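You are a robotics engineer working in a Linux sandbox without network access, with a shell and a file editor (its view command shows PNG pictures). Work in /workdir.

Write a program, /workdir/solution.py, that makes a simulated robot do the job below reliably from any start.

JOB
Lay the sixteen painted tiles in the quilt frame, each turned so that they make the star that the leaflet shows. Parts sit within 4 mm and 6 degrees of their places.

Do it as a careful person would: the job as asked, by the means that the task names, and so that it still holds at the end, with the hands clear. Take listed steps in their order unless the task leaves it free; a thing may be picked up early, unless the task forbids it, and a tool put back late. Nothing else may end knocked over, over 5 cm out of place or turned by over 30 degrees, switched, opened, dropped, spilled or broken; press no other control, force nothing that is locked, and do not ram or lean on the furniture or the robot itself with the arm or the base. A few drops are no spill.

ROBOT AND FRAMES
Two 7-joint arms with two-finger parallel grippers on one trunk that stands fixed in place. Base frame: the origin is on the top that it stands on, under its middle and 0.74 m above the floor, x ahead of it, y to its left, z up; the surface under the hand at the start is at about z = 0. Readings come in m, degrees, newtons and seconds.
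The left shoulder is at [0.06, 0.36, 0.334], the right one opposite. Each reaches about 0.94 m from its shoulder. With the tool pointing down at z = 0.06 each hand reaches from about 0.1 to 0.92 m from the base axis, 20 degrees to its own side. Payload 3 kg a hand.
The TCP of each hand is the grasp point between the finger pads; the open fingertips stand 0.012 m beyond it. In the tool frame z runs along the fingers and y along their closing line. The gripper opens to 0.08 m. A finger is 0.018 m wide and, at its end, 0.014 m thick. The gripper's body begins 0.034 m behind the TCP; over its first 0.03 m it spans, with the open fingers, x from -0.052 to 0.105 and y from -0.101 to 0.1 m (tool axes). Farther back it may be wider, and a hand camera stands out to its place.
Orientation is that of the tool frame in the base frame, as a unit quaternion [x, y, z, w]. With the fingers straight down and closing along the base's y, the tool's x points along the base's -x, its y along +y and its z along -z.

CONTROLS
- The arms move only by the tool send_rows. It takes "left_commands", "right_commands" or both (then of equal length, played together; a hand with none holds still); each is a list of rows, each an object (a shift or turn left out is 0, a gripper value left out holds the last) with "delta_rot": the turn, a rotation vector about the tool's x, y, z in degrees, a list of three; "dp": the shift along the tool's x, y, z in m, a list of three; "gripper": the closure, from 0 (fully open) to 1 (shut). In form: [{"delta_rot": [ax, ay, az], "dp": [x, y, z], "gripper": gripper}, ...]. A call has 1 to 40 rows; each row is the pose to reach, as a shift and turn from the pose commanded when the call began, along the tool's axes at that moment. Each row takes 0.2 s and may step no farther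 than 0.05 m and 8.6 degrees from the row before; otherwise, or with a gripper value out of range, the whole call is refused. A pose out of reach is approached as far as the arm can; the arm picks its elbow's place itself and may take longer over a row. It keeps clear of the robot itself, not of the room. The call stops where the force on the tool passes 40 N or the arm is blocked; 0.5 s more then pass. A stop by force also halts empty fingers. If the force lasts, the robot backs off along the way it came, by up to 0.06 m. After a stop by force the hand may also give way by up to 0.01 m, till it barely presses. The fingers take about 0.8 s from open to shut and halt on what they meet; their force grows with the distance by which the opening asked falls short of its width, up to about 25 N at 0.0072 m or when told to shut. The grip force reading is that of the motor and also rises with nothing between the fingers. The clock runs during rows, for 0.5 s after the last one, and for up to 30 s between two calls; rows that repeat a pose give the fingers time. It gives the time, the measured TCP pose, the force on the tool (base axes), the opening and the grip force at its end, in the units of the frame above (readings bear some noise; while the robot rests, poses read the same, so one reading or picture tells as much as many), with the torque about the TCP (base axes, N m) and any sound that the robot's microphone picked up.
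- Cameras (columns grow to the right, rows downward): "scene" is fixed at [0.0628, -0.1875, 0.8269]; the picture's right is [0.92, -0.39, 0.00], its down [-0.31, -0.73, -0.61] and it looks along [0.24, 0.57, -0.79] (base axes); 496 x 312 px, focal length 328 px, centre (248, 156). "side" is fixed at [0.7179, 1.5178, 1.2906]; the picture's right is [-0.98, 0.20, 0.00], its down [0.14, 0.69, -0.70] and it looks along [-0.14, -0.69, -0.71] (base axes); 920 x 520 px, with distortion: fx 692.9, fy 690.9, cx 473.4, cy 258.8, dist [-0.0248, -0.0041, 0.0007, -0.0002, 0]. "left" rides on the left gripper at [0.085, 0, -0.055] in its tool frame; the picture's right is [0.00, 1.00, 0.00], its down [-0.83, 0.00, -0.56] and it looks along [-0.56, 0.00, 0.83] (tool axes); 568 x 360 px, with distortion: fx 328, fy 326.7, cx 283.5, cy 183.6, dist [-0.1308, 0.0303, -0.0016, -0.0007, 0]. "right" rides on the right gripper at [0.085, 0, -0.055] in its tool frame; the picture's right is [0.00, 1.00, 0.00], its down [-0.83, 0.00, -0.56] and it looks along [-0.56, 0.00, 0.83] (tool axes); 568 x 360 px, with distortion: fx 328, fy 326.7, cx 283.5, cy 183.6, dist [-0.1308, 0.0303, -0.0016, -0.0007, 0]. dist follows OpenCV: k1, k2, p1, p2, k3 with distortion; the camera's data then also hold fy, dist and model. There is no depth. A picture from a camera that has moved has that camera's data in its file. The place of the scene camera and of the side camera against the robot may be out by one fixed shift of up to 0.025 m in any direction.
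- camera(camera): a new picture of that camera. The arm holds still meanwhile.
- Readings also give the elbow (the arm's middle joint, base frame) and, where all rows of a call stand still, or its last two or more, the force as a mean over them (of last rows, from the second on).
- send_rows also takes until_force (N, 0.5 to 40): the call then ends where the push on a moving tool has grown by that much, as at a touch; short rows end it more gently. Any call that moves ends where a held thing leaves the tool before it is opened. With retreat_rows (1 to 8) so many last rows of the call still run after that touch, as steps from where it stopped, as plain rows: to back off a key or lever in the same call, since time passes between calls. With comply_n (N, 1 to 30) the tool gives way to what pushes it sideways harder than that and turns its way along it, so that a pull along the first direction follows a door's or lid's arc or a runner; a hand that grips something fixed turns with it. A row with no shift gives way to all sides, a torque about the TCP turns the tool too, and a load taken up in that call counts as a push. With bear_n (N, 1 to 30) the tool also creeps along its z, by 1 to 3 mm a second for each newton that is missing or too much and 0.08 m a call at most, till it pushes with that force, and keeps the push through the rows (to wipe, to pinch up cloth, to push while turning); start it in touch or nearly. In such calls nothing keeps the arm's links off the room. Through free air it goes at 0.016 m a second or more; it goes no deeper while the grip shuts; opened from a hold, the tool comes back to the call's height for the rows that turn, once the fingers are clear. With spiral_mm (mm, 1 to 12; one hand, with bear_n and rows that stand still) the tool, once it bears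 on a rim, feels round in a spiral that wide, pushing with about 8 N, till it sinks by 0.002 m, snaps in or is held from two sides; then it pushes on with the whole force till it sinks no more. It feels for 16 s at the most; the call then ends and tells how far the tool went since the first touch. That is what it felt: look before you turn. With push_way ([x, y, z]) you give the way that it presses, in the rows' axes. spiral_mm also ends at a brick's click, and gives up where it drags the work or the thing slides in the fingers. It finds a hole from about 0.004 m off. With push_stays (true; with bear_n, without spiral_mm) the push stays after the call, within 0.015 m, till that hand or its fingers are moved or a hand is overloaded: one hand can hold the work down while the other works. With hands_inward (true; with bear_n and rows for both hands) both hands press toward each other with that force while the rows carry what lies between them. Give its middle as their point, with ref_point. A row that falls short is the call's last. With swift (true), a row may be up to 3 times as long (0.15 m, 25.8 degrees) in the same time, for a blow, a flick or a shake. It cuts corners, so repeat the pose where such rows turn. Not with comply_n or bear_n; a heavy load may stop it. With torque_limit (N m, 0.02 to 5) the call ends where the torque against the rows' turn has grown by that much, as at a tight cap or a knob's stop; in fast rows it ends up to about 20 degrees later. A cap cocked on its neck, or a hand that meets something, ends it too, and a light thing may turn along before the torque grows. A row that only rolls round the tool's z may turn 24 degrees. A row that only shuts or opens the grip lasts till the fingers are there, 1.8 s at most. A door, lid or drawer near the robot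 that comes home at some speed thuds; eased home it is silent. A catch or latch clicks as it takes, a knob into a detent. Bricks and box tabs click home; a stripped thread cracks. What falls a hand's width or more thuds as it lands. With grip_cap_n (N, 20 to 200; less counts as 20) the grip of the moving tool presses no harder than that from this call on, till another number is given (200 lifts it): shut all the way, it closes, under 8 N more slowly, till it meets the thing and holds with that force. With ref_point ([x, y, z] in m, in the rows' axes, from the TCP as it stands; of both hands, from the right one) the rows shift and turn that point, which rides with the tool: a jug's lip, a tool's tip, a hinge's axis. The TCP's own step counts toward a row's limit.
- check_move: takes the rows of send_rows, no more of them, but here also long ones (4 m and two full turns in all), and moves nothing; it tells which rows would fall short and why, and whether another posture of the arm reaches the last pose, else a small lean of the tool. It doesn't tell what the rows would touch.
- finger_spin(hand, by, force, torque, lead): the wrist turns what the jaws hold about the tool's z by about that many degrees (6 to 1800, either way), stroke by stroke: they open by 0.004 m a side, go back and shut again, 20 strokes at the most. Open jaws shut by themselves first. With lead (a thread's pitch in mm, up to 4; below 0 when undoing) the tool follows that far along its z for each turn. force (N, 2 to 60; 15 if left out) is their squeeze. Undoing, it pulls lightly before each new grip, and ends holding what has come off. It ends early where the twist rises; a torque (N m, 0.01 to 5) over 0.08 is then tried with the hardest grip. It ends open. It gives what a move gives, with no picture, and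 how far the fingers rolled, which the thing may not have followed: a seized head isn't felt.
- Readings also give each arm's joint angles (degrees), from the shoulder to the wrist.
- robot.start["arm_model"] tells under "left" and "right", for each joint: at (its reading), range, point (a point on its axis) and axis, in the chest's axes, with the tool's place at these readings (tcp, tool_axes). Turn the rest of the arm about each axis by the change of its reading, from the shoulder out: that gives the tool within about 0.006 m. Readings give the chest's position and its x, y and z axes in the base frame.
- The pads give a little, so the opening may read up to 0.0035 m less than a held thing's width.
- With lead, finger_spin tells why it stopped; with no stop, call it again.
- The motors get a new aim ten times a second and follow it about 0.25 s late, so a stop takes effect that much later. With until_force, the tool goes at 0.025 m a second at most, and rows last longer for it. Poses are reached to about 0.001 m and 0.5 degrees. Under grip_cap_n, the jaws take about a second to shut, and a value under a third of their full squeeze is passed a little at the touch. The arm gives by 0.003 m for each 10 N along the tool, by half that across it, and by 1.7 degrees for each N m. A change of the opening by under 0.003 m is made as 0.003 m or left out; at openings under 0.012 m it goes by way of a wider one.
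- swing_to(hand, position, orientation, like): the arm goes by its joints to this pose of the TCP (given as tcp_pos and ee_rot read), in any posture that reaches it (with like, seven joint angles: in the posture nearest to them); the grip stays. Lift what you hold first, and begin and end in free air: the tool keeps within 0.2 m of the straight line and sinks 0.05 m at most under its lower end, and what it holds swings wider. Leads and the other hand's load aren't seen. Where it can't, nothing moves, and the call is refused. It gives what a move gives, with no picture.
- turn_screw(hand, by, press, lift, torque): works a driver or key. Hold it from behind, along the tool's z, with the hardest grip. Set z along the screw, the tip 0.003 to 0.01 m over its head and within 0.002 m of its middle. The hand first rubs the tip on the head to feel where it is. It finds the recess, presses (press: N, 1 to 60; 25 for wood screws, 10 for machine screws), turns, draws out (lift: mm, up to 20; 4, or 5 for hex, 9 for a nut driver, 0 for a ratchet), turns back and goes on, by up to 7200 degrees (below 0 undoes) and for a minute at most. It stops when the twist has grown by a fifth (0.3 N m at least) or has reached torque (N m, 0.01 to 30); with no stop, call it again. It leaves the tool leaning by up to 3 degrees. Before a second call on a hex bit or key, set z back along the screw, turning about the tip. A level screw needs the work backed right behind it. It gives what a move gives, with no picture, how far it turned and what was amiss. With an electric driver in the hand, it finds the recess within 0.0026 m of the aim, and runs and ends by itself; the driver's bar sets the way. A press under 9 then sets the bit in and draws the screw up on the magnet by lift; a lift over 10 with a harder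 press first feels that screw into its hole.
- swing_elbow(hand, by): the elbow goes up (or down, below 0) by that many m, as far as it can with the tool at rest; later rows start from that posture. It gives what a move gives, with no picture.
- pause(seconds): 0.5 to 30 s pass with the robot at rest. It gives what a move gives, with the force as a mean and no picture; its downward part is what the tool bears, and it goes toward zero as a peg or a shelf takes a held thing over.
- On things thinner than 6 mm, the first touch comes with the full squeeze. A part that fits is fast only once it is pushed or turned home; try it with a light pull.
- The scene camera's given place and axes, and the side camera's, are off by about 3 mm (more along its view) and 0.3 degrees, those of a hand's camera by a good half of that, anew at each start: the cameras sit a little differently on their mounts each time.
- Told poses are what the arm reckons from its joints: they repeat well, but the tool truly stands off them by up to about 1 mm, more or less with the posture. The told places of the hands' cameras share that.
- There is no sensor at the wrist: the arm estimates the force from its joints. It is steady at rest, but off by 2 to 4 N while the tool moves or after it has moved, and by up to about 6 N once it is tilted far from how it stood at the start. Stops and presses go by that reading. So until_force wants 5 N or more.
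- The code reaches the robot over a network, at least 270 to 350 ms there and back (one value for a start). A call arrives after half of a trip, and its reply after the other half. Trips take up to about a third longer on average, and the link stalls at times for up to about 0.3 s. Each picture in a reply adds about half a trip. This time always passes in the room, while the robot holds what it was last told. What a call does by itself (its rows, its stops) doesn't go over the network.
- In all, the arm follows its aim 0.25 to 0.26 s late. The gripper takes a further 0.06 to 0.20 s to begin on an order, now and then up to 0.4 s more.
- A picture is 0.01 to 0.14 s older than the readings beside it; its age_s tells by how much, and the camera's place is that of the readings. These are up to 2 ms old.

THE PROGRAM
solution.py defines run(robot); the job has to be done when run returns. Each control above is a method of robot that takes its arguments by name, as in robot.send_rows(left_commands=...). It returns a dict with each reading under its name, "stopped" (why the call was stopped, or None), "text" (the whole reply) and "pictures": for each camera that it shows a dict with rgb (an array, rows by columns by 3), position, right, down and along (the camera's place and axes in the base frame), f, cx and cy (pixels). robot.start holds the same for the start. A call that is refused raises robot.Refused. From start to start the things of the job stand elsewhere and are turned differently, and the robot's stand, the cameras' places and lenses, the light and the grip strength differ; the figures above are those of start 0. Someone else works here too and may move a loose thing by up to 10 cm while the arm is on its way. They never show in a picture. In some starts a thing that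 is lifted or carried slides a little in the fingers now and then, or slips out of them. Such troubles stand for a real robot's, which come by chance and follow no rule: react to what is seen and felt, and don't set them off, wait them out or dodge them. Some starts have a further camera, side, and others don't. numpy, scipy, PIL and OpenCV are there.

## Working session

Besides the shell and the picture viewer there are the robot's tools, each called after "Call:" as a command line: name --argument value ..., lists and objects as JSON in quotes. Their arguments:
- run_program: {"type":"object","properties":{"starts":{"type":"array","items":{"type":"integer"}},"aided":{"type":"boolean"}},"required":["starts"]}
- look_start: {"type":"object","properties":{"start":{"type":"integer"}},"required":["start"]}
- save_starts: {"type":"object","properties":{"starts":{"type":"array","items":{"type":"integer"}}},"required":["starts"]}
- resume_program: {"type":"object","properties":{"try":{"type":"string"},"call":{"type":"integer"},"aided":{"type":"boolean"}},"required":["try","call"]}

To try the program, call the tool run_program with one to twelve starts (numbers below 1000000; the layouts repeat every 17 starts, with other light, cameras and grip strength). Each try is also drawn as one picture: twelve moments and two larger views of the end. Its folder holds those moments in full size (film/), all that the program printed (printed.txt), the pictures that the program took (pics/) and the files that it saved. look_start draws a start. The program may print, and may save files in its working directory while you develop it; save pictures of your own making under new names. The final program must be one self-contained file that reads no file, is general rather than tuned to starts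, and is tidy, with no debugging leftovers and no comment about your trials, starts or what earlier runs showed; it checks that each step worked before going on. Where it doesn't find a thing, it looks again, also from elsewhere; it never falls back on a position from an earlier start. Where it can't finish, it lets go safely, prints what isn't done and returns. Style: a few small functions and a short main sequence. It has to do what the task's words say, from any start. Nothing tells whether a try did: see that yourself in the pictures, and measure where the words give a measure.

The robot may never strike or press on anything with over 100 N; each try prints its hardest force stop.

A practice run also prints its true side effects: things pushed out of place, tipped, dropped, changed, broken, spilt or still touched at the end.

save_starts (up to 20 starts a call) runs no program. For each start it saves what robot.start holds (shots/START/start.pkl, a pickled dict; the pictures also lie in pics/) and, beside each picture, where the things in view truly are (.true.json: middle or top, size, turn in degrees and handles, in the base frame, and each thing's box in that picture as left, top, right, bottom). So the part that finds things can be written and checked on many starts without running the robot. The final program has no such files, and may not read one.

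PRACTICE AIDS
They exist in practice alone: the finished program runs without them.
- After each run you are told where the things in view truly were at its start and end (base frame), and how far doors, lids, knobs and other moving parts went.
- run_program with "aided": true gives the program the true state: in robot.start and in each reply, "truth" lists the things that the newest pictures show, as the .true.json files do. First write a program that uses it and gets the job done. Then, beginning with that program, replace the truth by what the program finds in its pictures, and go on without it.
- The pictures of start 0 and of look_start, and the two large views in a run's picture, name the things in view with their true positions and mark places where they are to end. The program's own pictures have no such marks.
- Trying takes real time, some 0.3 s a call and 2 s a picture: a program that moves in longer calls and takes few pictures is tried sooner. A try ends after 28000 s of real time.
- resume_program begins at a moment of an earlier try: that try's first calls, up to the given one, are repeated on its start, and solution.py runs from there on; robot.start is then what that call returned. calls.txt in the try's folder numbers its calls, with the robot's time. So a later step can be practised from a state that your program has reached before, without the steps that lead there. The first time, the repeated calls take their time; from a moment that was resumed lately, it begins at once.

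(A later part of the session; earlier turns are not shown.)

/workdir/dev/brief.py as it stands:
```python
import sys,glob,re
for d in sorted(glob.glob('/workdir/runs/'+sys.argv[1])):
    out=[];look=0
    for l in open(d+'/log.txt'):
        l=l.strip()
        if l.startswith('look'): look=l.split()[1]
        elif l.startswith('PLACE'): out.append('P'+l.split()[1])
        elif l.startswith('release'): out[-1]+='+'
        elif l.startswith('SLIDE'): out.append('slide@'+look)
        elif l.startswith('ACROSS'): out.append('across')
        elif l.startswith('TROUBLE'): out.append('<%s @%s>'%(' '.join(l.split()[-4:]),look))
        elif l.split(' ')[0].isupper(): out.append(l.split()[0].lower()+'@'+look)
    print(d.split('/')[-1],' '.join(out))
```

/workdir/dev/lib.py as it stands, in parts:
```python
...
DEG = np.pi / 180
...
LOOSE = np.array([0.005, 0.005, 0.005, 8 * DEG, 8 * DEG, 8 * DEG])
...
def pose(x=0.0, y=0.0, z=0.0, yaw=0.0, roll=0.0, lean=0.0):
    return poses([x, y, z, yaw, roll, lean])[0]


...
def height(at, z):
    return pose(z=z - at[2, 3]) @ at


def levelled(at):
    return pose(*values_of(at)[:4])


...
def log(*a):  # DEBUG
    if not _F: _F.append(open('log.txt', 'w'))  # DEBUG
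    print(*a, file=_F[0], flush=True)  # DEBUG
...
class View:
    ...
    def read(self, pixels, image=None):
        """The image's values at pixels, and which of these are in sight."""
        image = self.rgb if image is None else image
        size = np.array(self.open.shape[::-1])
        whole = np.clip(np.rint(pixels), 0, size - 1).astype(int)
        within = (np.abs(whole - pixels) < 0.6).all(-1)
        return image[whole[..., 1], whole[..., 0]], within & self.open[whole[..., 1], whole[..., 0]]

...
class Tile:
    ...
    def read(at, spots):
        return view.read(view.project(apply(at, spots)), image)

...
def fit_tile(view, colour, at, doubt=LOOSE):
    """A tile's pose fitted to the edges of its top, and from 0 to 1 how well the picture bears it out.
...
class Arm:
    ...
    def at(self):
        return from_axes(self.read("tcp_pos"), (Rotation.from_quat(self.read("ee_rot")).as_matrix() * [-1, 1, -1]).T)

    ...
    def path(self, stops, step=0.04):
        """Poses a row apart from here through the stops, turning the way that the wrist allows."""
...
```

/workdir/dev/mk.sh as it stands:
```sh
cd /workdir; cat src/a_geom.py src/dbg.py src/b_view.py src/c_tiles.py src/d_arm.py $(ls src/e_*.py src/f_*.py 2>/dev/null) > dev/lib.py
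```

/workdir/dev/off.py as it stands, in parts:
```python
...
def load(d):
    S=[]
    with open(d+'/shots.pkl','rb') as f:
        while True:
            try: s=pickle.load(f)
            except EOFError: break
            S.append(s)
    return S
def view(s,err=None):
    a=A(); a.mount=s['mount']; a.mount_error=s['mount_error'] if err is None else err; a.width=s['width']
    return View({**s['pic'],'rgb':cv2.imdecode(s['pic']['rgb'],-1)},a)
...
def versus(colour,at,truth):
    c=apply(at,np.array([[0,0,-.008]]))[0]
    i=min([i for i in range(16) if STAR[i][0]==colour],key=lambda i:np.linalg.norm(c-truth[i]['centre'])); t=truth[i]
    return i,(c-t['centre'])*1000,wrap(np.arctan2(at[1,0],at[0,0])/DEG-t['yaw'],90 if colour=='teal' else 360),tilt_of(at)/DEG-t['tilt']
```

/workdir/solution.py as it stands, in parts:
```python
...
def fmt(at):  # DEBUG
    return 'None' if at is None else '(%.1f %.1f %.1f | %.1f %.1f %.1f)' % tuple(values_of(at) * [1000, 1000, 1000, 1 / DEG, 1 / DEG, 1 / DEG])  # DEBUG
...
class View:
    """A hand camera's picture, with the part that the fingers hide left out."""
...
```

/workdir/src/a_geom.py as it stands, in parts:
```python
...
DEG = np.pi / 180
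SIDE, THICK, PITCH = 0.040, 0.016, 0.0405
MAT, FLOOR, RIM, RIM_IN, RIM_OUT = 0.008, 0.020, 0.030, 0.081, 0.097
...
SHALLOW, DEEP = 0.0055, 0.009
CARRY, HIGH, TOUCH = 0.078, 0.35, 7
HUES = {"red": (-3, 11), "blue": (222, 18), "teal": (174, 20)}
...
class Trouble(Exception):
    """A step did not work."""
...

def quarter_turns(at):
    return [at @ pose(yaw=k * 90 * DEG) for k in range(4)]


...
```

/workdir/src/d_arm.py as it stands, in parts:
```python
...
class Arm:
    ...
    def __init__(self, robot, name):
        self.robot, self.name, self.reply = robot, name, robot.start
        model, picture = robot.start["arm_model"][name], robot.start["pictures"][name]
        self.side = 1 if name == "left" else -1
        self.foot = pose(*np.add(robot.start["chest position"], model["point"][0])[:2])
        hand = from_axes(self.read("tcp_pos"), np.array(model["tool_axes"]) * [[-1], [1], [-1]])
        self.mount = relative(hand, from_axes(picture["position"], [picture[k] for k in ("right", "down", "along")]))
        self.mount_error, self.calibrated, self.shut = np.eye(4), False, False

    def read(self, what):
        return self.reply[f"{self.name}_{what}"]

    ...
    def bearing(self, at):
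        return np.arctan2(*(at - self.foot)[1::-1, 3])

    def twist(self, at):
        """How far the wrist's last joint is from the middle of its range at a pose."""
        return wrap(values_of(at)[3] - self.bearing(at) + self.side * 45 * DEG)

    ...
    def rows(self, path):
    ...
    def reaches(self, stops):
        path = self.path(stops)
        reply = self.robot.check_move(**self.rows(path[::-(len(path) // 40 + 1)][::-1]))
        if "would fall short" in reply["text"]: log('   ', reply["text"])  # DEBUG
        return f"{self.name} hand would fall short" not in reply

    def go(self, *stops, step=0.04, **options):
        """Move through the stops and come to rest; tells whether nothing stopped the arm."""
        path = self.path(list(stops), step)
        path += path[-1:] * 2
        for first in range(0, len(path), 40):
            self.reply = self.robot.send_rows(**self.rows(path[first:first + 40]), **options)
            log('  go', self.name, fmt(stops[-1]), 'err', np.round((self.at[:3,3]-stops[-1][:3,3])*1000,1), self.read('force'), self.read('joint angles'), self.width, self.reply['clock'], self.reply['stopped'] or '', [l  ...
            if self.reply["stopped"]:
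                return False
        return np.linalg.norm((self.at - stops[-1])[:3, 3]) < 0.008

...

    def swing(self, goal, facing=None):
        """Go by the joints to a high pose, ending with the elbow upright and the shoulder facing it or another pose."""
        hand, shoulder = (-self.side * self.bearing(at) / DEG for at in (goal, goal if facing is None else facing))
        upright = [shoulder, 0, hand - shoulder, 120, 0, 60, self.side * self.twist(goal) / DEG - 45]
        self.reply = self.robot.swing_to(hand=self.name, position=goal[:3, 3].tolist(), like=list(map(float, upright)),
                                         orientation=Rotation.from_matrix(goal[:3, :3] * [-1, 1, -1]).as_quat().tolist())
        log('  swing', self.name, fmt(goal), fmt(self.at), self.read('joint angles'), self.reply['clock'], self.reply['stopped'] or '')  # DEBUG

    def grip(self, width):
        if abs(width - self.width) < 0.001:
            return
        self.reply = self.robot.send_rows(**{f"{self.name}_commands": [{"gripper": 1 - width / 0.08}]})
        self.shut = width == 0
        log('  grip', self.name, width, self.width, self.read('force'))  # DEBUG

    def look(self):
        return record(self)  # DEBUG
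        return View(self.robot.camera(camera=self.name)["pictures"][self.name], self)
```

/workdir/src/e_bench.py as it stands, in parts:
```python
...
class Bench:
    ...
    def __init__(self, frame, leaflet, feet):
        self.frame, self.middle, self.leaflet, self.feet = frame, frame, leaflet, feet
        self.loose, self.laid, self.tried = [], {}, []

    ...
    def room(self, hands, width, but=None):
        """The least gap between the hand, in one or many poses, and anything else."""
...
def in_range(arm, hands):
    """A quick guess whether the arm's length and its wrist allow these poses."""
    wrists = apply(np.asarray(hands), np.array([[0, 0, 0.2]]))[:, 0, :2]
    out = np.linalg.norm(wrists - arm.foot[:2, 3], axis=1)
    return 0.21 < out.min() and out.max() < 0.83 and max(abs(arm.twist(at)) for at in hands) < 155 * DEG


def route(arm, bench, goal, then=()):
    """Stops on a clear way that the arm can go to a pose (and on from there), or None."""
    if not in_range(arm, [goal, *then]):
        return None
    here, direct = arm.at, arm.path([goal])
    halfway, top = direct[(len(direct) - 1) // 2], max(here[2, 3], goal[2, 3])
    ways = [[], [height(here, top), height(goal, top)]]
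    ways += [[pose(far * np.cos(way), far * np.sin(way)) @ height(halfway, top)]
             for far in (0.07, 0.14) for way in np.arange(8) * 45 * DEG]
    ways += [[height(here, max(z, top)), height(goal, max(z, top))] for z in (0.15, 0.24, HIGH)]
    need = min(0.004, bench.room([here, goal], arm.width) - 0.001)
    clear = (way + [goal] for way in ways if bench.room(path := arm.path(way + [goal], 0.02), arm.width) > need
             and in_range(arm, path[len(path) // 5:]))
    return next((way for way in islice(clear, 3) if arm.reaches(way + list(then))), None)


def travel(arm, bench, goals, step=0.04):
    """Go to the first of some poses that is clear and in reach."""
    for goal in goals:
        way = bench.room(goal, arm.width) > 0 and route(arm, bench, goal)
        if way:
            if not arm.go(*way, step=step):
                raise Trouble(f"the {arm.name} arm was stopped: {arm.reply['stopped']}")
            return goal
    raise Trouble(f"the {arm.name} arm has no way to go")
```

View /workdir/start0/pics/000_scene.png

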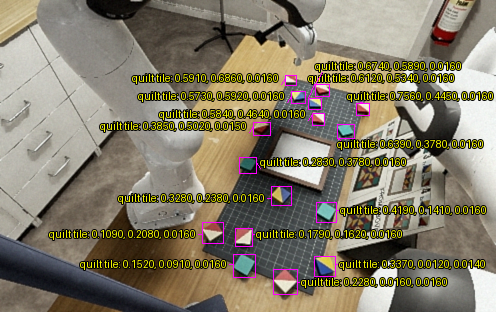

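```bash
cd /workdir && python3 dev/brief.py '007*'; python3 -c "
import json,numpy as np
L=json.load(open('dev/layouts.json'))
print(type(L), list(L)[:3] if isinstance(L,dict) else len(L))
x=L[list(L)[0]] if isinstance(L,dict) else L[0]
print(x)
"; cat tmp/scan.py
```

```text
007_start0 P0+ P1+ P2+ slide@24 P3+ slide@28 slide@29 slide@30 slide@31 P3 across <at a teal tile @37> slide@39 slide@40 slide@41 P3 across <at a teal tile @43> slide@45 slide@46 P4+ slide@50 P3 across <at a teal tile @52> slide@54 slide@55 slide@56 P5+ P6+ slide@64 slide@65 slide@66 P6 across <at a blue tile @68> slide@70 slide@71 slide@72 P6 across <at a blue tile @75> slide@77 P7+ slide@81 slide@82
007_start11 P0+ P1+ slide@19 P2+ P3+ P4+ P5+ P6+ P7+ slide@38 P8+ P9+ P10+ slide@48 slide@49 slide@50 slide@51 P9 across <at a blue tile @57> slide@59 P9 across <at a blue tile @61> P9 across <at a blue tile @64> slide@66 P10 across <at a blue tile @68> slide@70 slide@71 P9 across <at a blue tile @73> P9 across <at a blue tile @76> slide@78 P9 across <no way to go @80> slide@82 P9 across <at a blue tile @85> slide@87 slide@88 slide@89 slide@90 slide@91
007_start12 P0 <longer where it was @14> P0+ P1+ slide@22 slide@23 P2+ slide@27 P3+ P4+ P5+ P6+ P7+ P8+ P9+ P10+ P11+ slide@55 slide@56 slide@57 P9 across <at a blue tile @64> slide@66 slide@67 slide@68 P9 across <at a blue tile @70> slide@72 slide@73 slide@74 P9 across <at a blue tile @77> slide@79 slide@80 slide@81 P9 across <at a blue tile @84> slide@86 slide@87 slide@88 P9 across <at a blue tile @91>
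007_start2 P0+ P1+ P2 <now the measured one @26> P2+ slide@31 slide@32 P3+ P4+ slide@39 P5+ slide@43 P6+ P7+ P8+ P9+ slide@57 slide@58 slide@59 slide@60 slide@61 P1 across <at a blue tile @68> P1 across <at a blue tile @72> slide@74 slide@75 P6 across <at a blue tile @77> P6 across <at a red tile @80> P6 across <at a blue tile @83> P6 across <at a red tile @86> P6 across <at a blue tile @89> P6 across <at a red tile @92> P6 across <at a blue tile @95> P6 across <at a blue tile @98> slide@100 slide@101 slide@102 P6 across <at a red tile @104>
007_start3 P0+ P1+ P2+ slide@27 slide@28 slide@29 P3+ slide@33 slide@34 slide@35 P3 across <at a teal tile @41> P4+ slide@48 slide@49 slide@50 P3 across <at a teal tile @52> P5+ slide@57 P6+ slide@61 P7+ slide@65 P1 across <at a blue tile @67> P1 across <at a blue tile @70> P1 <hold of a tile @73> P1 across <at a red tile @76> P1 across <at a red tile @79> slide@81 slide@82 slide@83 P1 across <at a blue tile @85> P1 across <at a red tile @88> P1 across <at a blue tile @91> P1 across <at a blue tile @94> P1 across <at a blue tile @97> P1 across <at a blue tile @100>
007_start7 P0+ P1+ P2 <longer where it was @22> slide@24 slide@25 P2+ P3 <did not come up @30> P3+ P4+ P5+ P6+ slide@44 P7+ P8+ slide@51 P9+ P10 P10+ P11+ P12+ P13+ P14 across <at a red tile @72> P14 across <at a red tile @75> P14 across <at a red tile @78> P14 across <at a red tile @81> P14 across <at a red tile @84> P14 across <at a red tile @87> P14 across <at a red tile @90> P14 across <at a red tile @93> P14 across <at a red tile @96> P14 across <at a red tile @99> P14 across <at a red tile @102> P14 across <at a red tile @105> P14 across <at a red tile @108> P14 across <at a red tile @111> P14 across <at a red tile @114>
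<class 'dict'> ['0', '1', '2']
[[0.443, 0.337], [[0.639, 0.378, 0.016, 84.0, 0], [0.109, 0.208, 0.016, 12.0, 0], [0.228, 0.016, 0.016, 20.0, 0], [0.152, 0.091, 0.016, 38.0, 0], [0.584, 0.464, 0.016, 148.0, 0], [0.328, 0.238, 0.016, -63.0, 0], [0.573, 0.592, 0.016, -101.0, 0], [0.756, 0.445, 0.016, 149.0, 0], [0.179, 0.162, 0.016, 61.0, 0], [0.612, 0.534, 0.016, 158.0, 0], [0.337, 0.012, 0.014, 172.0, 15], [0.385, 0.502, 0.015, -151.0, 18], [0.419, 0.141, 0.016, -59.0, 0], [0.674, 0.589, 0.016, 173.0, 0], [0.591, 0.686, 0.016, -25.0, 0], [0.283, 0.378, 0.016, -50.0, 0]]]
LAY = {"0": [[0.443, 0.337], [[0.639, 0.378, 0.016, 84.0, 0], [0.109, 0.208, 0.016, 12.0, 0], [0.228, 0.016, 0.016, 20.0, 0], [0.152, 0.091, 0.016, 38.0, 0], [0.584, 0.464, 0.016, 148.0, 0], [0.328, 0.238, 0.016, -63.0, 0], [0.573, 0.592, 0.016, -101.0, 0], [0.756, 0.445, 0.016, 149.0, 0], [0.179, 0.162, 0.016, 61.0, 0], [0.612, 0.534, 0.016, 158.0, 0], [0.337, 0.012, 0.014, 172.0, 15], [0.385, 0.502, 0.015, -151.0, 18], [0.419, 0.141, 0.016, -59.0, 0], [0.674, 0.589, 0.016, 173.0, 0], [0.591, 0.686, 0.016, -25.0, 0], [0.283, 0.378, 0.016, -50.0, 0]]], "1": [[0.405, 0.229], [[0.595, 0.269, 0.016, -133.0, 0], [0.211, 0.218, 0.016, -132.0, 0], [0.232, -0.079, 0.016, 144.0, 0], [0.249, 0.047, 0.016, -175.0, 0], [0.651, 0.303, 0.016, 9.0, 0], [0.289, 0.115, 0.016, 49.0, 0], [0.536, 0.598, 0.013, 103.0, 11], [0.634, 0.436, 0.016, 100.0, 0], [0.112, 0.03, 0.016, 174.0, 0], [0.612, 0.367, 0.016, 60.0, 0], [0.18, -0.037, 0.016, 31.0, 0], [0.573, 0.52, 0.016, -8.0, 0], [0.33, 0.004, 0.016, 143.0, 0], [0.712, 0.401, 0.016, -144.0, 0], [0.252, 0.388, 0.008, -159.0, 0], [0.13, 0.165, 0.016, -158.0, 0]]], "2": [[0.546, 0.372], [[0.75, 0.476, 0.016, 105.0, 0], [0.22, 0.272, 0.013, -139.0, 16], [0.415, 0.145, 0.016, -155.0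, 0], [0.375, 0.089, 0.016, 12.0, 0], [0.663, 0.489, 0.016, -135.0, 0], [0.441, 0.272, 0.016, 121.0, 0], [0.628, 0.674, 0.015, -23.0, 17], [0.878, 0.507, 0.016, 27.0, 0], [0.336, 0.4, 0.013, 162.0, 11], [0.791, 0.659, 0.016, 39.0, 0], [0.286, 0.135, 0.016, -157.0, 0], [0.704, 0.749, 0.015, -153.0, 24], [0.52, 0.167, 0.016, 42.0, 0], [0.827, 0.582, 0.016, 8.0, 0], [0.489, 0.554, 0.013, 111.0, 11], [0.237, 0.376, 0.008, 98.0, 0]]], "3": [[0.405, 0.231], [[0.597, 0.297, 0.016, 156.0, 0], [0.186, 0.234, 0.014, -62.0, 16], [0.148, -0.048, 0.016, 104.0, 0], [0.213, 0.086, 0.016, 96.0, 0], [0.522, 0.348, 0.016, -135.0, 0], [0.272, 0.121, 0.016, 39.0, 0], [0.573, 0.539, 0.016, 133.0, 0], [0.721, 0.431, 0.016, 21.0, 0], [0.108, 0.083, 0.016, 48.0, 0], [0.663, 0.324, 0.016, -110.0, 0], [0.321, -0.071, 0.015, -120.0, 19], [0.4, 0.452, 0.014, -2.0, 13], [0.319, 0.039, 0.016, -117.0, 0], [0.68, 0.501, 0.015, 9.0, 16], [0.339, 0.583, 0.008, -72.0, 0], [0.06, 0.194, 0.008, -1.0, 0]]], "4": [[0.402, 0.231], [[0.651, 0.29, 0.016, 38.0, 0], [0.124, 0.076, 0.016, 28.0, 0], [0.182, -0.094, 0.014, -131.0, 18], [0.233, 0.059, 0.016, -41.0, 0], [0.535, 0.349, 0.016, -29.0, 0], [0.289, 0.115, 0.016, 49.0, 0], [0.566, 0.491, 0.016, 175.0, 0], [0.665, 0.365, 0.016, 68.0, 0], [0.087, 0.167, 0.008, 36.0, 0], [0.577, 0.403, 0.016, 43.0, 0], [0.25, -0.018, 0.016, 75.0, 0], [0.454, 0.404, 0.016, 84.0, 0], [0.33, 0.027, 0.016, -12.0, 0], [0.66, 0.48, 0.016, -91.0, 0], [0.334, 0.423, 0.008, -124.0, 0], [0.163, 0.223, 0.013, 97.0, 11]]], "5": [[0.474, 0.302], [[0.701, 0.343, 0.016, 129.0, 0], [0.115, 0.16, 0.015, -86.0, 16], [0.38, 0.007, 0.016, 161.0, 0], [0.313, 0.057, 0.016, 51.0, 0], [0.578, 0.438, 0.016, -55.0, 0], [0.394, 0.182, 0.016, -132.0, 0], [0.672, 0.6, 0.016, 23.0, 0], [0.802, 0.44, 0.016,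 122.0, 0], [0.218, 0.249, 0.016, -143.0, 0], [0.661, 0.445, 0.016, 161.0, 0], [0.196, 0.07, 0.016, 35.0, 0], [0.502, 0.548, 0.015, 124.0, 19], [0.426, 0.127, 0.016, -63.0, 0], [0.752, 0.504, 0.016, 23.0, 0], [0.627, 0.687, 0.013, -155.0, 15], [0.279, 0.393, 0.008, 60.0, 0]]], "6": [[0.406, 0.232], [[0.58, 0.27, 0.016, 157.0, 0], [0.274, 0.33, 0.013, 145.0, 14], [0.288, -0.055, 0.016, 94.0, 0], [0.211, 0.107, 0.016, -43.0, 0], [0.522, 0.348, 0.016, -135.0, 0], [0.288, 0.115, 0.016, 49.0, 0], [0.612, 0.583, 0.013, 66.0, 12], [0.702, 0.353, 0.016, -103.0, 0], [0.106, 0.15, 0.015, 115.0, 18], [0.6, 0.392, 0.016, 54.0, 0], [0.165, -0.012, 0.016, -46.0, 0], [0.237, 0.268, 0.016, 45.0, 0], [0.351, 0.031, 0.016, -53.0, 0], [0.675, 0.486, 0.016, -98.0, 0], [0.464, 0.406, 0.016, 39.0, 0], [0.112, 0.024, 0.016, -106.0, 0]]], "7": [[0.407, 0.372], [[0.602, 0.426, 0.016, 149.0, 0], [0.245, 0.541, 0.008, -139.0, 0], [0.321, 0.07, 0.015, -30.0, 18], [0.267, 0.115, 0.016, -129.0, 0], [0.51, 0.463, 0.016, -99.0, 0], [0.281, 0.229, 0.016, -30.0, 0], [0.534, 0.736, 0.013, -147.0, 12], [0.659, 0.682, 0.013, -173.0, 11], [0.176, 0.422, 0.008, -29.0, 0], [0.728, 0.54, 0.016, -3.0, 0], [0.207, 0.189, 0.016, 46.0, 0], [0.427, 0.625, 0.013, -159.0, 13], [0.344, 0.132, 0.016, 57.0, 0], [0.605, 0.639, 0.016, 72.0, 0], [0.493, 0.559, 0.016, -48.0, 0], [0.183, 0.268, 0.016, -53.0, 0]]], "8": [[0.475, 0.303], [[0.667, 0.405, 0.016, 136.0, 0], [0.194, 0.28, 0.008, 139.0, 0], [0.267, -0.006, 0.016, -145.0, 0], [0.39, 0.018, 0.016, 167.0, 0], [0.561, 0.407, 0.016, -34.0, 0], [0.345, 0.208, 0.016, 91.0, 0], [0.539, 0.526, 0.016, -160.0, 0], [0.757, 0.469, 0.016, -114.0, 0], [0.354, 0.406, 0.014, 117.0, 15], [0.648, 0.474, 0.016, 43.0, 0], [0.299, 0.134, 0.016, 58.0, 0], [0.523, 0.664, 0.008, 38.0, 0], [0.433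, 0.121, 0.016, 73.0, 0], [0.713, 0.569, 0.016, -131.0, 0], [0.433, 0.487, 0.014, 9.0, 13], [0.185, 0.17, 0.016, 139.0, 0]]], "9": [[0.406, 0.234], [[0.61, 0.264, 0.016, 21.0, 0], [0.231, 0.173, 0.016, -43.0, 0], [0.269, -0.074, 0.016, 71.0, 0], [0.233, 0.059, 0.016, -41.0, 0], [0.5, 0.353, 0.016, -41.0, 0], [0.288, 0.136, 0.016, -128.0, 0], [0.409, 0.445, 0.016, 69.0, 0], [0.657, 0.312, 0.016, -102.0, 0], [0.151, 0.207, 0.013, -54.0, 14], [0.564, 0.416, 0.016, 7.0, 0], [0.111, 0.015, 0.016, -171.0, 0], [0.575, 0.545, 0.016, -176.0, 0], [0.546, 0.313, 0.016, -63.0, 0], [0.674, 0.524, 0.013, 91.0, 11], [0.272, 0.32, 0.014, 113.0, 16], [0.222, 0.267, 0.015, 122.0, 19]]], "10": [[0.4, 0.242], [[0.58, 0.29, 0.016, 135.0, 0], [0.199, 0.228, 0.016, 100.0, 0], [0.295, -0.073, 0.016, -81.0, 0], [0.14, 0.03, 0.016, 107.0, 0], [0.522, 0.348, 0.016, -135.0, 0], [0.289, 0.115, 0.016, 49.0, 0], [0.573, 0.593, 0.016, -37.0, 0], [0.573, 0.409, 0.016, 3.0, 0], [0.263, 0.391, 0.008, 121.0, 0], [0.701, 0.443, 0.016, -122.0, 0], [0.165, -0.035, 0.016, 132.0, 0], [0.493, 0.491, 0.016, 10.0, 0], [0.338, 0.024, 0.016, 124.0, 0], [0.637, 0.496, 0.016, 13.0, 0], [0.333, 0.467, 0.008, -14.0, 0], [0.126, 0.174, 0.014, -116.0, 16]]], "11": [[0.372, 0.265], [[0.544, 0.325, 0.016, 135.0, 0], [0.239, 0.435, 0.008, -138.0, 0], [0.14, -0.048, 0.015, 75.0, 17], [0.144, 0.05, 0.016, 159.0, 0], [0.497, 0.387, 0.016, 96.0, 0], [0.283, 0.093, 0.016, -137.0, 0], [0.513, 0.584, 0.016, 158.0, 0], [0.658, 0.35, 0.016, 91.0, 0], [0.129, 0.204, 0.016, -147.0, 0], [0.68, 0.432, 0.016, -67.0, 0], [0.235, -0.016, 0.016, -80.0, 0], [0.374, 0.478, 0.016, -116.0, 0], [0.52, 0.224, 0.016, 135.0, 0], [0.57, 0.504, 0.016, 68.0, 0], [0.478, 0.481, 0.016, 162.0, 0], [0.161, 0.267, 0.016, 107.0, 0]]], "12": [[0.479, 0.301],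 [[0.387, 0.191, 0.016, 115.0, 0], [0.404, 0.432, 0.016, 175.0, 0], [0.35, 0.036, 0.016, 180.0, 0], [0.205, 0.016, 0.013, -143.0, 14], [0.617, 0.477, 0.016, 53.0, 0], [0.329, 0.152, 0.016, -132.0, 0], [0.53, 0.592, 0.013, -91.0, 11], [0.771, 0.364, 0.013, 169.0, 12], [0.257, 0.397, 0.008, 51.0, 0], [0.724, 0.57, 0.016, 138.0, 0], [0.281, 0.007, 0.016, 118.0, 0], [0.654, 0.592, 0.016, -163.0, 0], [0.417, 0.127, 0.016, 130.0, 0], [0.759, 0.508, 0.016, 8.0, 0], [0.471, 0.53, 0.013, -115.0, 12], [0.17, 0.218, 0.014, -139.0, 19]]], "13": [[0.407, 0.233], [[0.617, 0.281, 0.016, -53.0, 0], [0.247, 0.31, 0.013, 152.0, 12], [0.291, 0.001, 0.016, 130.0, 0], [0.245, -0.075, 0.016, 143.0, 0], [0.523, 0.318, 0.016, -97.0, 0], [0.271, 0.131, 0.016, -141.0, 0], [0.43, 0.434, 0.016, -96.0, 0], [0.722, 0.4, 0.016, -95.0, 0], [0.112, 0.144, 0.016, 112.0, 0], [0.716, 0.486, 0.012, 128.0, 13], [0.205, 0.027, 0.016, 150.0, 0], [0.582, 0.524, 0.016, 134.0, 0], [0.312, 0.074, 0.016, 49.0, 0], [0.569, 0.417, 0.016, -81.0, 0], [0.275, 0.54, 0.008, -124.0, 0], [0.147, 0.21, 0.013, -166.0, 11]]], "14": [[0.404, 0.233], [[0.587, 0.27, 0.016, -137.0, 0], [0.205, 0.256, 0.014, -38.0, 17], [0.23, -0.098, 0.016, -131.0, 0], [0.27, 0.003, 0.016, 11.0, 0], [0.511, 0.327, 0.016, -167.0, 0], [0.289, 0.115, 0.016, 49.0, 0], [0.29, 0.384, 0.008, -177.0, 0], [0.615, 0.399, 0.016, -51.0, 0], [0.13, 0.044, 0.016, 11.0, 0], [0.701, 0.296, 0.013, -123.0, 14], [0.173, -0.05, 0.016, -76.0, 0], [0.435, 0.397, 0.016, -165.0, 0], [0.383, 0.036, 0.016, 116.0, 0], [0.709, 0.484, 0.013, 13.0, 12], [0.537, 0.531, 0.016, -21.0, 0], [0.115, 0.175, 0.013, 129.0, 13]]], "15": [[0.476, 0.301], [[0.663, 0.305, 0.016, 27.0, 0], [0.414, 0.484, 0.008, -132.0, 0], [0.287, 0.01, 0.016, -16.0, 0], [0.373, -0.005, 0.016, 81.0, 0], [0.622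, 0.463, 0.016, -156.0, 0], [0.332, 0.151, 0.016, 141.0, 0], [0.502, 0.717, 0.008, -76.0, 0], [0.769, 0.542, 0.016, -137.0, 0], [0.283, 0.34, 0.013, -89.0, 12], [0.71, 0.395, 0.016, -13.0, 0], [0.202, 0.089, 0.016, 177.0, 0], [0.479, 0.534, 0.013, -19.0, 13], [0.425, 0.138, 0.016, -57.0, 0], [0.797, 0.438, 0.016, -4.0, 0], [0.566, 0.583, 0.016, 59.0, 0], [0.14, 0.202, 0.013, -16.0, 11]]], "16": [[0.406, 0.232], [[0.58, 0.29, 0.016, 135.0, 0], [0.319, 0.344, 0.016, -161.0, 0], [0.153, -0.023, 0.016, 2.0, 0], [0.233, 0.059, 0.016, -41.0, 0], [0.523, 0.33, 0.016, 180.0, 0], [0.286, 0.105, 0.016, -63.0, 0], [0.607, 0.53, 0.016, -90.0, 0], [0.635, 0.345, 0.016, 41.0, 0], [0.044, 0.16, 0.008, 122.0, 0], [0.673, 0.424, 0.016, -154.0, 0], [0.293, -0.084, 0.016, 159.0, 0], [0.466, 0.501, 0.016, 6.0, 0], [0.378, 0.021, 0.016, 33.0, 0], [0.704, 0.363, 0.016, 109.0, 0], [0.508, 0.558, 0.014, 43.0, 18], [0.196, 0.2, 0.016, 170.0, 0]]]}

def fake(L, left, right):
    F, T = LAY[str(L)]; frame = pose(*F, RIM, -45 * DEG)
    b = Bench(frame, frame @ pose(.176, 0, -RIM), [left.foot, right.foot, pose()])
    for x, y, z, yaw, tilt in T:
        s = np.sign(relative(frame, pose(x, y))[0, 3]); at = pose(x, y, z, yaw * DEG, *(s * tilt * DEG * frame[:2, 1])) @ pose(z=.008)
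        b.loose.append(Tile('teal', at, .003))
    return b

def why(arm, stops):
    path = arm.path(stops)
    r = arm.robot.check_move(**arm.rows(path[::-(len(path) // 40 + 1)][::-1]))
    t = r.get(f"{arm.name} hand would fall short")
    if t is None: return 'OK'
    t = str(t); k = t.split(': ')[1].split(';')[0]
    k = k.replace('the arm would meet ', '').replace("the robot's ", '').replace('the other arm', 'oth').replace(' at its end (1 is at the shoulder)', '').replace('joint ', 'j').replace(', ', '')
    return k[:12] + ('*' if 'another posture' in t else '')

def scan(arm, left, right, pick, enough):
    for L in range(17):
        b = fake(L, left, right)
        for t in b.loose:
            r = apart(t.at, left.foot)
            if not pick(r): continue
            res = []
            for c, hand, o in grips(arm, b, t, None):
                v = values_of(relative(t.at, hand))
                res.append('%d/%d:%s' % (values_of(hand)[3] / DEG, round(np.arcsin(relative(hand, t.at)[0, 2]) / -DEG), why(arm, [hover(hand), hand @ pose(z=.015), hand, height(hand, CARRY)])))
                if sum(q.endswith('OK') for q in res) >= enough or len(res) > 15: break
            log('T', arm.name[0], L, '%.2f,%.2f r%.2f t%d' % (*t.at[:2, 3], r, tilt_of(t.at) / DEG), sum(q.endswith('OK') for q in res), len(res), ' '.join(res))
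```

```bash
cd /workdir; grep -h "frame low" runs/007*/log.txt | sed 's/.*\[/[/' | sort | uniq -c | sort -k1nr | tr '\n' ' '; echo; grep -h "^ held" runs/007*/log.txt | awk '{print $NF}' | sort -n | tr '\n' ' '; echo; grep -h "^ held" runs/007_start7/log.txt; grep -B8 "no way to go" runs/007_start11/log.txt | cut -c1-260
cat > tmp/h.py <<'E'
import sys; sys.path.insert(0,'dev')
from off import *
import re
E=[];G=[]
for d in sorted(glob.glob('runs/007*')):
    S=load(d); L=open(d+'/log.txt').read().split('\n')
    for n,l in enumerate(L):
        m=re.match(r'  look (\d+) approach',l)
        if m and L[n+2].startswith(' tile'):
            s=S[int(m[1])]; v=view(s); c=L[n+2].split()[1]
            q=[float(x) for x in re.findall(r'-?[\d.]+',L[n+2])[:6]]; at=pose(*np.array(q)*[.001,.001,.001,DEG,DEG,DEG])
            i,dp,dy,dt=versus(c,at,s['truth'])
            if s['truth'][i]['tilt']>1: print('tilted',np.round([*dp,dy,dt],1)); continue
            z=min((.016,.024,.036),key=lambda z:abs(z-at[2,3]))
            f,su=fit_tile(v,c,height(levelled(at),z),LOOSE*[1,1,0,1,0,0]); _,dp2,dy2,_=versus(c,f,s['truth'])
            R=v.hand[:3,:3]; E.append([*(dp@R),dy,dt]); G.append([*(dp2@R),dy2,su])
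for X in (E,G): print(len(X),np.round(np.mean(X,0),2),np.round(np.std(X,0),2),np.round(np.abs(X).max(0),2))
E
sh dev/mk.sh; python3 tmp/h.py
```

```text
     10 [3 4]       8 [4 4]       6 [4 3]       4 [ 1 11]       4 [11  1]       4 [2 6]       3 [ 1 10]       3 [2 7]       3 [3 3]       2 [5 6]       2 [7 2]       1 [ 5 12]       1 [ 6 10]       1 [ 7 13]       1 [ 8 13]       1 [1 9]       1 [11  6]       1 [12  2]       1 [12  8]       1 [13  1]       1 [4 1]       1 [6 5]       1 [6 6]       1 [7 5]       1 [9 6] 
0.63 0.85 0.89 0.90 0.90 0.90 0.93 0.93 0.93 0.93 0.93 0.95 0.96 0.96 0.96 0.96 0.96 0.96 0.96 0.96 0.96 0.96 0.96 1.00 1.00 1.00 1.00 1.00 1.00 1.00 1.00 1.00 1.00 1.00 1.00 1.00 1.00 1.00 1.00 1.00 1.00 1.00 1.00 1.00 1.00 1.00 1.00 1.00 1.00 1.00 1.00 1.00 1.00 1.00 1.00 1.00 1.00 1.00 1.00 1.00 1.00 1.00 1.00 
 held (-0.4 0.1 -5.7 | 90.0 0.4 1.3) was (-0.3 -0.0 -6.9 | 89.9 0.1 0.1) 1.00
 held (1.4 -0.1 -6.9 | -0.7 -0.3 -0.2) was (0.2 -0.0 -7.1 | -0.1 -0.0 -0.2) 1.00
 held (0.5 0.0 -7.4 | -179.1 1.3 0.5) was (-0.0 0.0 -7.3 | -179.9 0.1 0.0) 1.00
 held (0.3 -0.1 -6.8 | 89.7 0.2 0.4) was (-0.2 -0.1 -6.6 | 89.8 -0.1 -0.0) 0.95
 held (0.5 0.3 -7.1 | -89.6 0.5 0.7) was (0.4 -0.5 -7.0 | -89.9 0.0 0.1) 1.00
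 held (0.5 0.1 -7.1 | 89.7 0.2 -0.2) was (-0.7 0.5 -7.0 | 90.1 0.1 -0.2) 0.96
 held (0.2 0.0 -6.5 | -0.2 -0.1 -0.2) was (-0.2 0.3 -6.2 | 0.1 -0.0 -0.1) 0.96
 held (0.5 -0.0 -6.7 | -0.3 0.1 0.2) was (-0.1 -0.0 -6.6 | 0.2 0.2 0.2) 1.00
 held (0.1 -0.0 -7.1 | -179.5 0.1 0.6) was (-0.3 0.4 -7.1 | -179.7 0.1 -0.1) 1.00
 held (0.1 0.0 -6.5 | -179.7 -0.0 0.5) was (-0.2 -0.2 -6.8 | 179.9 -0.2 -0.1) 1.00
 held (-0.4 -0.2 -5.9 | -0.6 0.1 0.6) was (-0.8 0.1 -6.0 | -0.0 0.1 -0.1) 0.96
 held (0.4 0.2 -7.1 | 89.5 -0.7 0.3) was (0.0 0.2 -7.1 | 89.9 -0.1 -0.2) 1.00
 held (-0.2 0.1 -5.1 | 90.1 0.2 1.2) was (-0.3 -0.2 -5.8 | 90.2 -0.1 -0.1) 1.00
 held (0.5 0.3 -7.4 | -89.5 0.1 -0.3) was (-0.1 0.4 -6.6 | -90.3 -0.4 -0.1) 0.96
  go left (336.0 275.0 97.9 | 44.7 -6.6 -10.5) err [ 1.  -0.6 -0.1] [1.9, 1.6, 3.1] [-44.1, -27.1, 84.8, 171.5, 95.5, 24.8, -5.0] 0.0517 857.0  
  look 80 approach<take
  note 2 shown 7 loose 9 laid
 tile blue (342.8 271.3 35.9 | -136.4 -0.4 -0.4) 0.0037
ACROSS
    left hand would fall short: row 2, 3, 4, 5, 6, 7, 8, 9, 10, 11, 12, 13, 14, 15, 16, 17, 18, 19, 20 (row 2: joint 4 at its end (1 is at the shoulder); short by 0.02 m and 1.0 degrees; another posture of the arm reaches the last pose)
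    left hand would fall short: row 2, 3, 4, 5, 6, 7, 8, 9, 10, 11, 12, 13, 14, 15, 16, 17, 18, 19, 20 (row 2: joint 4 at its end (1 is at the shoulder); short by 0.02 m and 1.0 degrees; another posture of the arm reaches the last pose)
    left hand would fall short: row 2, 3, 4, 5, 6, 7, 8, 9, 10, 11, 12, 13, 14, 15, 16, 17, 18, 19 (row 2: joint 4 at its end (1 is at the shoulder); short by 0.025 m and 1.0 degrees; another posture of the arm reaches the last pose)
TROUBLE the left arm has no way to go
tilted [ 1.9 -3.  -0.7  0.   1.4]
tilted [ 1.  -0.9 -0.5  0.4  0. ]
tilted [ 0.5 -1.7  0.1  0.2 -0.1]
tilted [ 0.7 -0.2 -0.9 -0.2  0.4]
tilted [ 1.2 -0.   1.   0.7 -0. ]
tilted [ 0.7 -0.2 -0.9 -0.2  0.3]
tilted [ 1.7 -0.7 -0.9 -0.3  0.3]
tilted [ 0.4 -2.9 -1.2  0.4  0.8]
tilted [-0.4 -2.6 -2.9  0.4 -0.2]
tilted [ 0.3  0.7 -1.3  0.5  0.4]
tilted [-0.2  0.8 -1.8 -0.3 -0.6]
tilted [ 0.3  0.7 -2.1  0.3  0.7]
66 [ 0.66  0.23 -0.25  0.11  0.61] [1.31 1.2  1.32 0.32 0.7 ] [4.72 2.61 5.75 0.84 4.58]
66 [ 0.38  0.28 -0.01  0.19  0.77] [1.4  1.18 0.07 0.29 0.1 ] [6.45 2.63 0.55 0.77 0.91]
```

```bash
cd /workdir && cp -r src tmp/src_v1 && python3 - <<'E'
import re
def sub(f,a,b,n=1):
    s=open(f).read(); assert s.count(a)>=1,(f,a); open(f,'w').write(s.replace(a,b) if n==0 else s.replace(a,b,n))
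f='src/a_geom.py'
sub(f,"SIDE, THICK, PITCH = 0.040, 0.016, 0.0405","SIDE, THICK, PITCH = 0.040, 0.016, 0.0399")
sub(f,"CARRY, HIGH, TOUCH = 0.078, 0.35, 7","CARRY, HIGH, TOUCH = 0.076, 0.35, 7")
sub(f,'''def quarter_turns(at):''','''def moved(at, far, way):
    return pose(far * np.cos(way), far * np.sin(way)) @ at


def quarter_turns(at):''')

f='src/d_arm.py'
sub(f,"        self.mount_error, self.calibrated, self.shut = np.eye(4), False, False\n",
"        self.mount_error, self.barred = np.eye(4), []\n        self.calibrated = self.shut = self.parked = False\n")
sub(f,'''    def read(self, what):''','''    def call(self, control, **arguments):
        try:
            return getattr(self.robot, control)(**arguments)
        except self.robot.Refused as refusal:
            raise Trouble(f"{control} was refused: {refusal}")

    def read(self, what):''')
sub(f,"self.robot.check_move(**self.rows(",'self.call("check_move", **self.rows(')
sub(f,"self.robot.send_rows(**self.rows(",'self.call("send_rows", **self.rows(')
s=open(f).read()
a=s.index("    def swing(");b=s.index("    def grip(")
s=s[:a]+'''    def swing(self, goal, facing=None):
        """Go by the joints to a high pose, ending with the elbow upright and the shoulder facing it or another way."""
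        hand, shoulder = -self.side * np.array([self.bearing(goal), facing or self.bearing(goal)]) / DEG
        upright = np.array([shoulder, 0, hand - shoulder, 120, 0, 60, self.side * self.twist(goal) / DEG - 45])
        self.reply = self.call("swing_to", hand=self.name, position=goal[:3, 3].tolist(), like=upright.tolist(),
                               orientation=Rotation.from_matrix(goal[:3, :3] * [-1, 1, -1]).as_quat().tolist())
        log('  swing', self.name, fmt(goal), fmt(self.at), self.read('joint angles'), self.reply['clock'], self.reply['stopped'] or '')  # DEBUG
        if self.reply["stopped"]:
            raise Trouble(f"the {self.name} arm was stopped: {self.reply['stopped']}")

'''+s[b:]
s=s.replace('''self.robot.send_rows(**{f"{self.name}_commands"''','''self.call("send_rows", **{f"{self.name}_commands"''')
s=s.replace('''View(self.robot.camera(camera=self.name)''','''View(self.call("camera", camera=self.name)''')
open(f,'w').write(s)

f='src/e_bench.py'
sub(f,"        self.loose, self.laid, self.tried = [], {}, []","        self.loose, self.laid, self.pressed, self.tried = [], {}, set(), []")
s=open(f).read()
a=s.index("def route(")
s=s[:a]+'''def route(arm, bench, goal, then=()):
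    """Stops on a clear way that the arm can go to a pose (and on from there), or None."""
    if not in_range(arm, [goal, *then]):
        return None
    here, direct = arm.at, arm.path([goal])
    top = max(here[2, 3], goal[2, 3])
    halfway = height(direct[(len(direct) - 1) // 2], top)
    ways = [[], [height(here, top), height(goal, top)], [moved(height(here, max(top, CARRY)), 0.08, arm.bearing(here))]]
    ways += [[moved(halfway, far, arm.bearing(halfway) + way * DEG)]
             for far in (0.07, 0.14) for way in (0, 45, -45, 90, -90, 135, -135, 180)]
    ways += [[height(here, max(z, top)), height(goal, max(z, top))] for z in (0.15, 0.24, HIGH)]
    need = min(0.004, bench.room([here, goal], arm.width) - 0.001)
    clear = (way + [goal] for way in ways if bench.room(path := arm.path(way + [goal], 0.02), arm.width) > need
             and in_range(arm, path[len(path) // 5:]))
    return next((way for way in islice(clear, 4) if arm.reaches(way + list(then))), None)


'''+s[s.index("def travel("):]
open(f,'w').write(s)
E
grep -h "swing" runs/009*/log.txt runs/010*/log.txt | cut -c1-200 | head -20; grep -n "swing" solution.py | tail -8; grep -h "fall short" runs/007_start7/log.txt | head -5 | cut -c1-250
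```

```text
  swing left (189.3 843.0 350.0 | 75.0 0.0 0.0) (190.2 842.5 349.5 | 74.8 -0.2 0.0) [-73.7, -8.8, -1.1, 126.0, -0.2, 63.0, 0.0] 11.0 
  swing right (300.0 80.0 350.0 | 90.0 0.0 0.0) (300.5 79.6 349.7 | 89.8 -0.1 -0.1) [59.4, -8.6, 1.9, 125.8, 0.1, 62.9, -28.7] 13.7 
  swing left (460.0 359.9 350.0 | -45.0 0.0 0.0) (459.9 360.1 349.7 | -44.9 -0.1 -0.1) [0.5, -26.8, -0.6, 143.1, -0.1, 63.6, -44.9] 9.0 
  swing left (449.0 748.9 350.0 | 45.0 0.0 0.0) (449.1 748.8 350.1 | 44.9 -0.1 -0.0) [-40.5, -0.3, -4.5, 116.2, 0.1, 64.2, -0.2] 10.8 
  swing right (300.0 80.0 350.0 | 90.0 0.0 0.0) (299.8 80.7 349.9 | 90.1 0.0 -0.3) [60.2, -8.7, 1.3, 125.9, -0.1, 62.7, -28.5] 12.8 
  swing left (-165.0 749.7 350.0 | 120.0 0.0 0.0) (-165.1 749.9 349.7 | 119.7 -0.2 -0.1) [-122.4, -17.5, 2.3, 134.8, 0.8, 62.9, -0.9] 10.8 
  swing right (300.0 80.0 350.0 | 90.0 0.0 0.0) (300.3 79.2 350.1 | 89.8 0.2 0.2) [58.7, -8.8, 2.4, 126.0, 0.7, 62.8, -29.1] 13.5 
  swing left (459.9 360.0 350.0 | -45.0 0.0 0.0) (459.4 359.5 349.7 | -45.0 0.0 0.1) [0.3, -26.9, -0.2, 143.2, -0.1, 63.7, -44.8] 8.8 
  swing left (334.9 836.3 350.0 | 60.0 0.0 0.0) (334.7 836.6 349.9 | 59.8 0.1 0.2) [-50.3, -0.4, -9.7, 116.3, -0.3, 64.0, -0.1] 57.6 
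  swing right (300.0 80.0 350.0 | 90.0 0.0 0.0) (300.2 79.2 349.8 | 90.1 0.2 0.1) [59.4, -8.8, 1.8, 126.1, 0.5, 62.6, -29.2] 60.4 
  swing left (334.9 836.3 350.0 | 60.0 0.0 0.0) (334.8 836.4 350.4 | 60.0 -0.0 -0.2) [35.1, 3.5, -96.3, 116.2, 4.0, 64.3, -2.9] 155.2 
569:    def swing(self, goal, facing=None):
573:        self.reply = self.robot.swing_to(hand=self.name, position=goal[:3, 3].tolist(), like=list(map(float, upright)),
575:        log('  swing', self.name, fmt(goal), fmt(self.at), self.read('joint angles'), self.reply['clock'], self.reply['stopped'] or '')  # DEBUG
1104:    left.swing(left.foot @ pose(.40, 0, HIGH, -45 * DEG)); left.grip(0)
1113:        left.reply = robot.swing_elbow(hand='left', by=by); log('ELBOW', by, left.read('joint angles'), left.read('elbow'), left.reply['clock'], cells(left))
1117:        left.swing(park, left.foot @ pose(yaw=az * DEG) @ pose(1))
1118:        if not k: right.swing(pose(.30, .08, HIGH, 90 * DEG))
    left hand would fall short: row 5, 6, 7, 8, 9, 10, 11, 12, 13, 14, 15, 16 (row 5: the arm would meet the robot's body; short by 0.005 m and 1.0 degrees; another posture of the arm reaches the last pose)
    left hand would fall short: row 8, 9, 10, 11, 12, 13, 14, 15, 16, 17, 18, 19, 20, 21, 22 (row 8: the arm would meet the robot's body; short by 0.024 m and 8.0 degrees; another posture of the arm reaches the last pose)
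    left hand would fall short: row 12, 13, 14, 15, 16, 17, 18 (row 12: joint 2, 4 at its end (1 is at the shoulder); short by 0.007 m and 1.0 degrees; another posture of the arm reaches the last pose)
    left hand would fall short: row 9, 10, 11, 12, 13, 14, 15, 16, 17, 18, 19, 20, 21, 22, 23, 24, 25, 26, 27 (row 9: the arm would meet the robot's body; short by 0.009 m and 5.0 degrees; another posture of the arm reaches the last pose)
    left hand would fall short: row 12, 13, 14, 15, 16, 17, 18, 19, 20, 21, 22, 23, 24, 25, 26, 27, 28, 29, 30, 31, 32, 33 (row 12: the arm would meet the robot's body; short by 0.007 m and 4.0 degrees; another posture of the arm reaches the last pos
```

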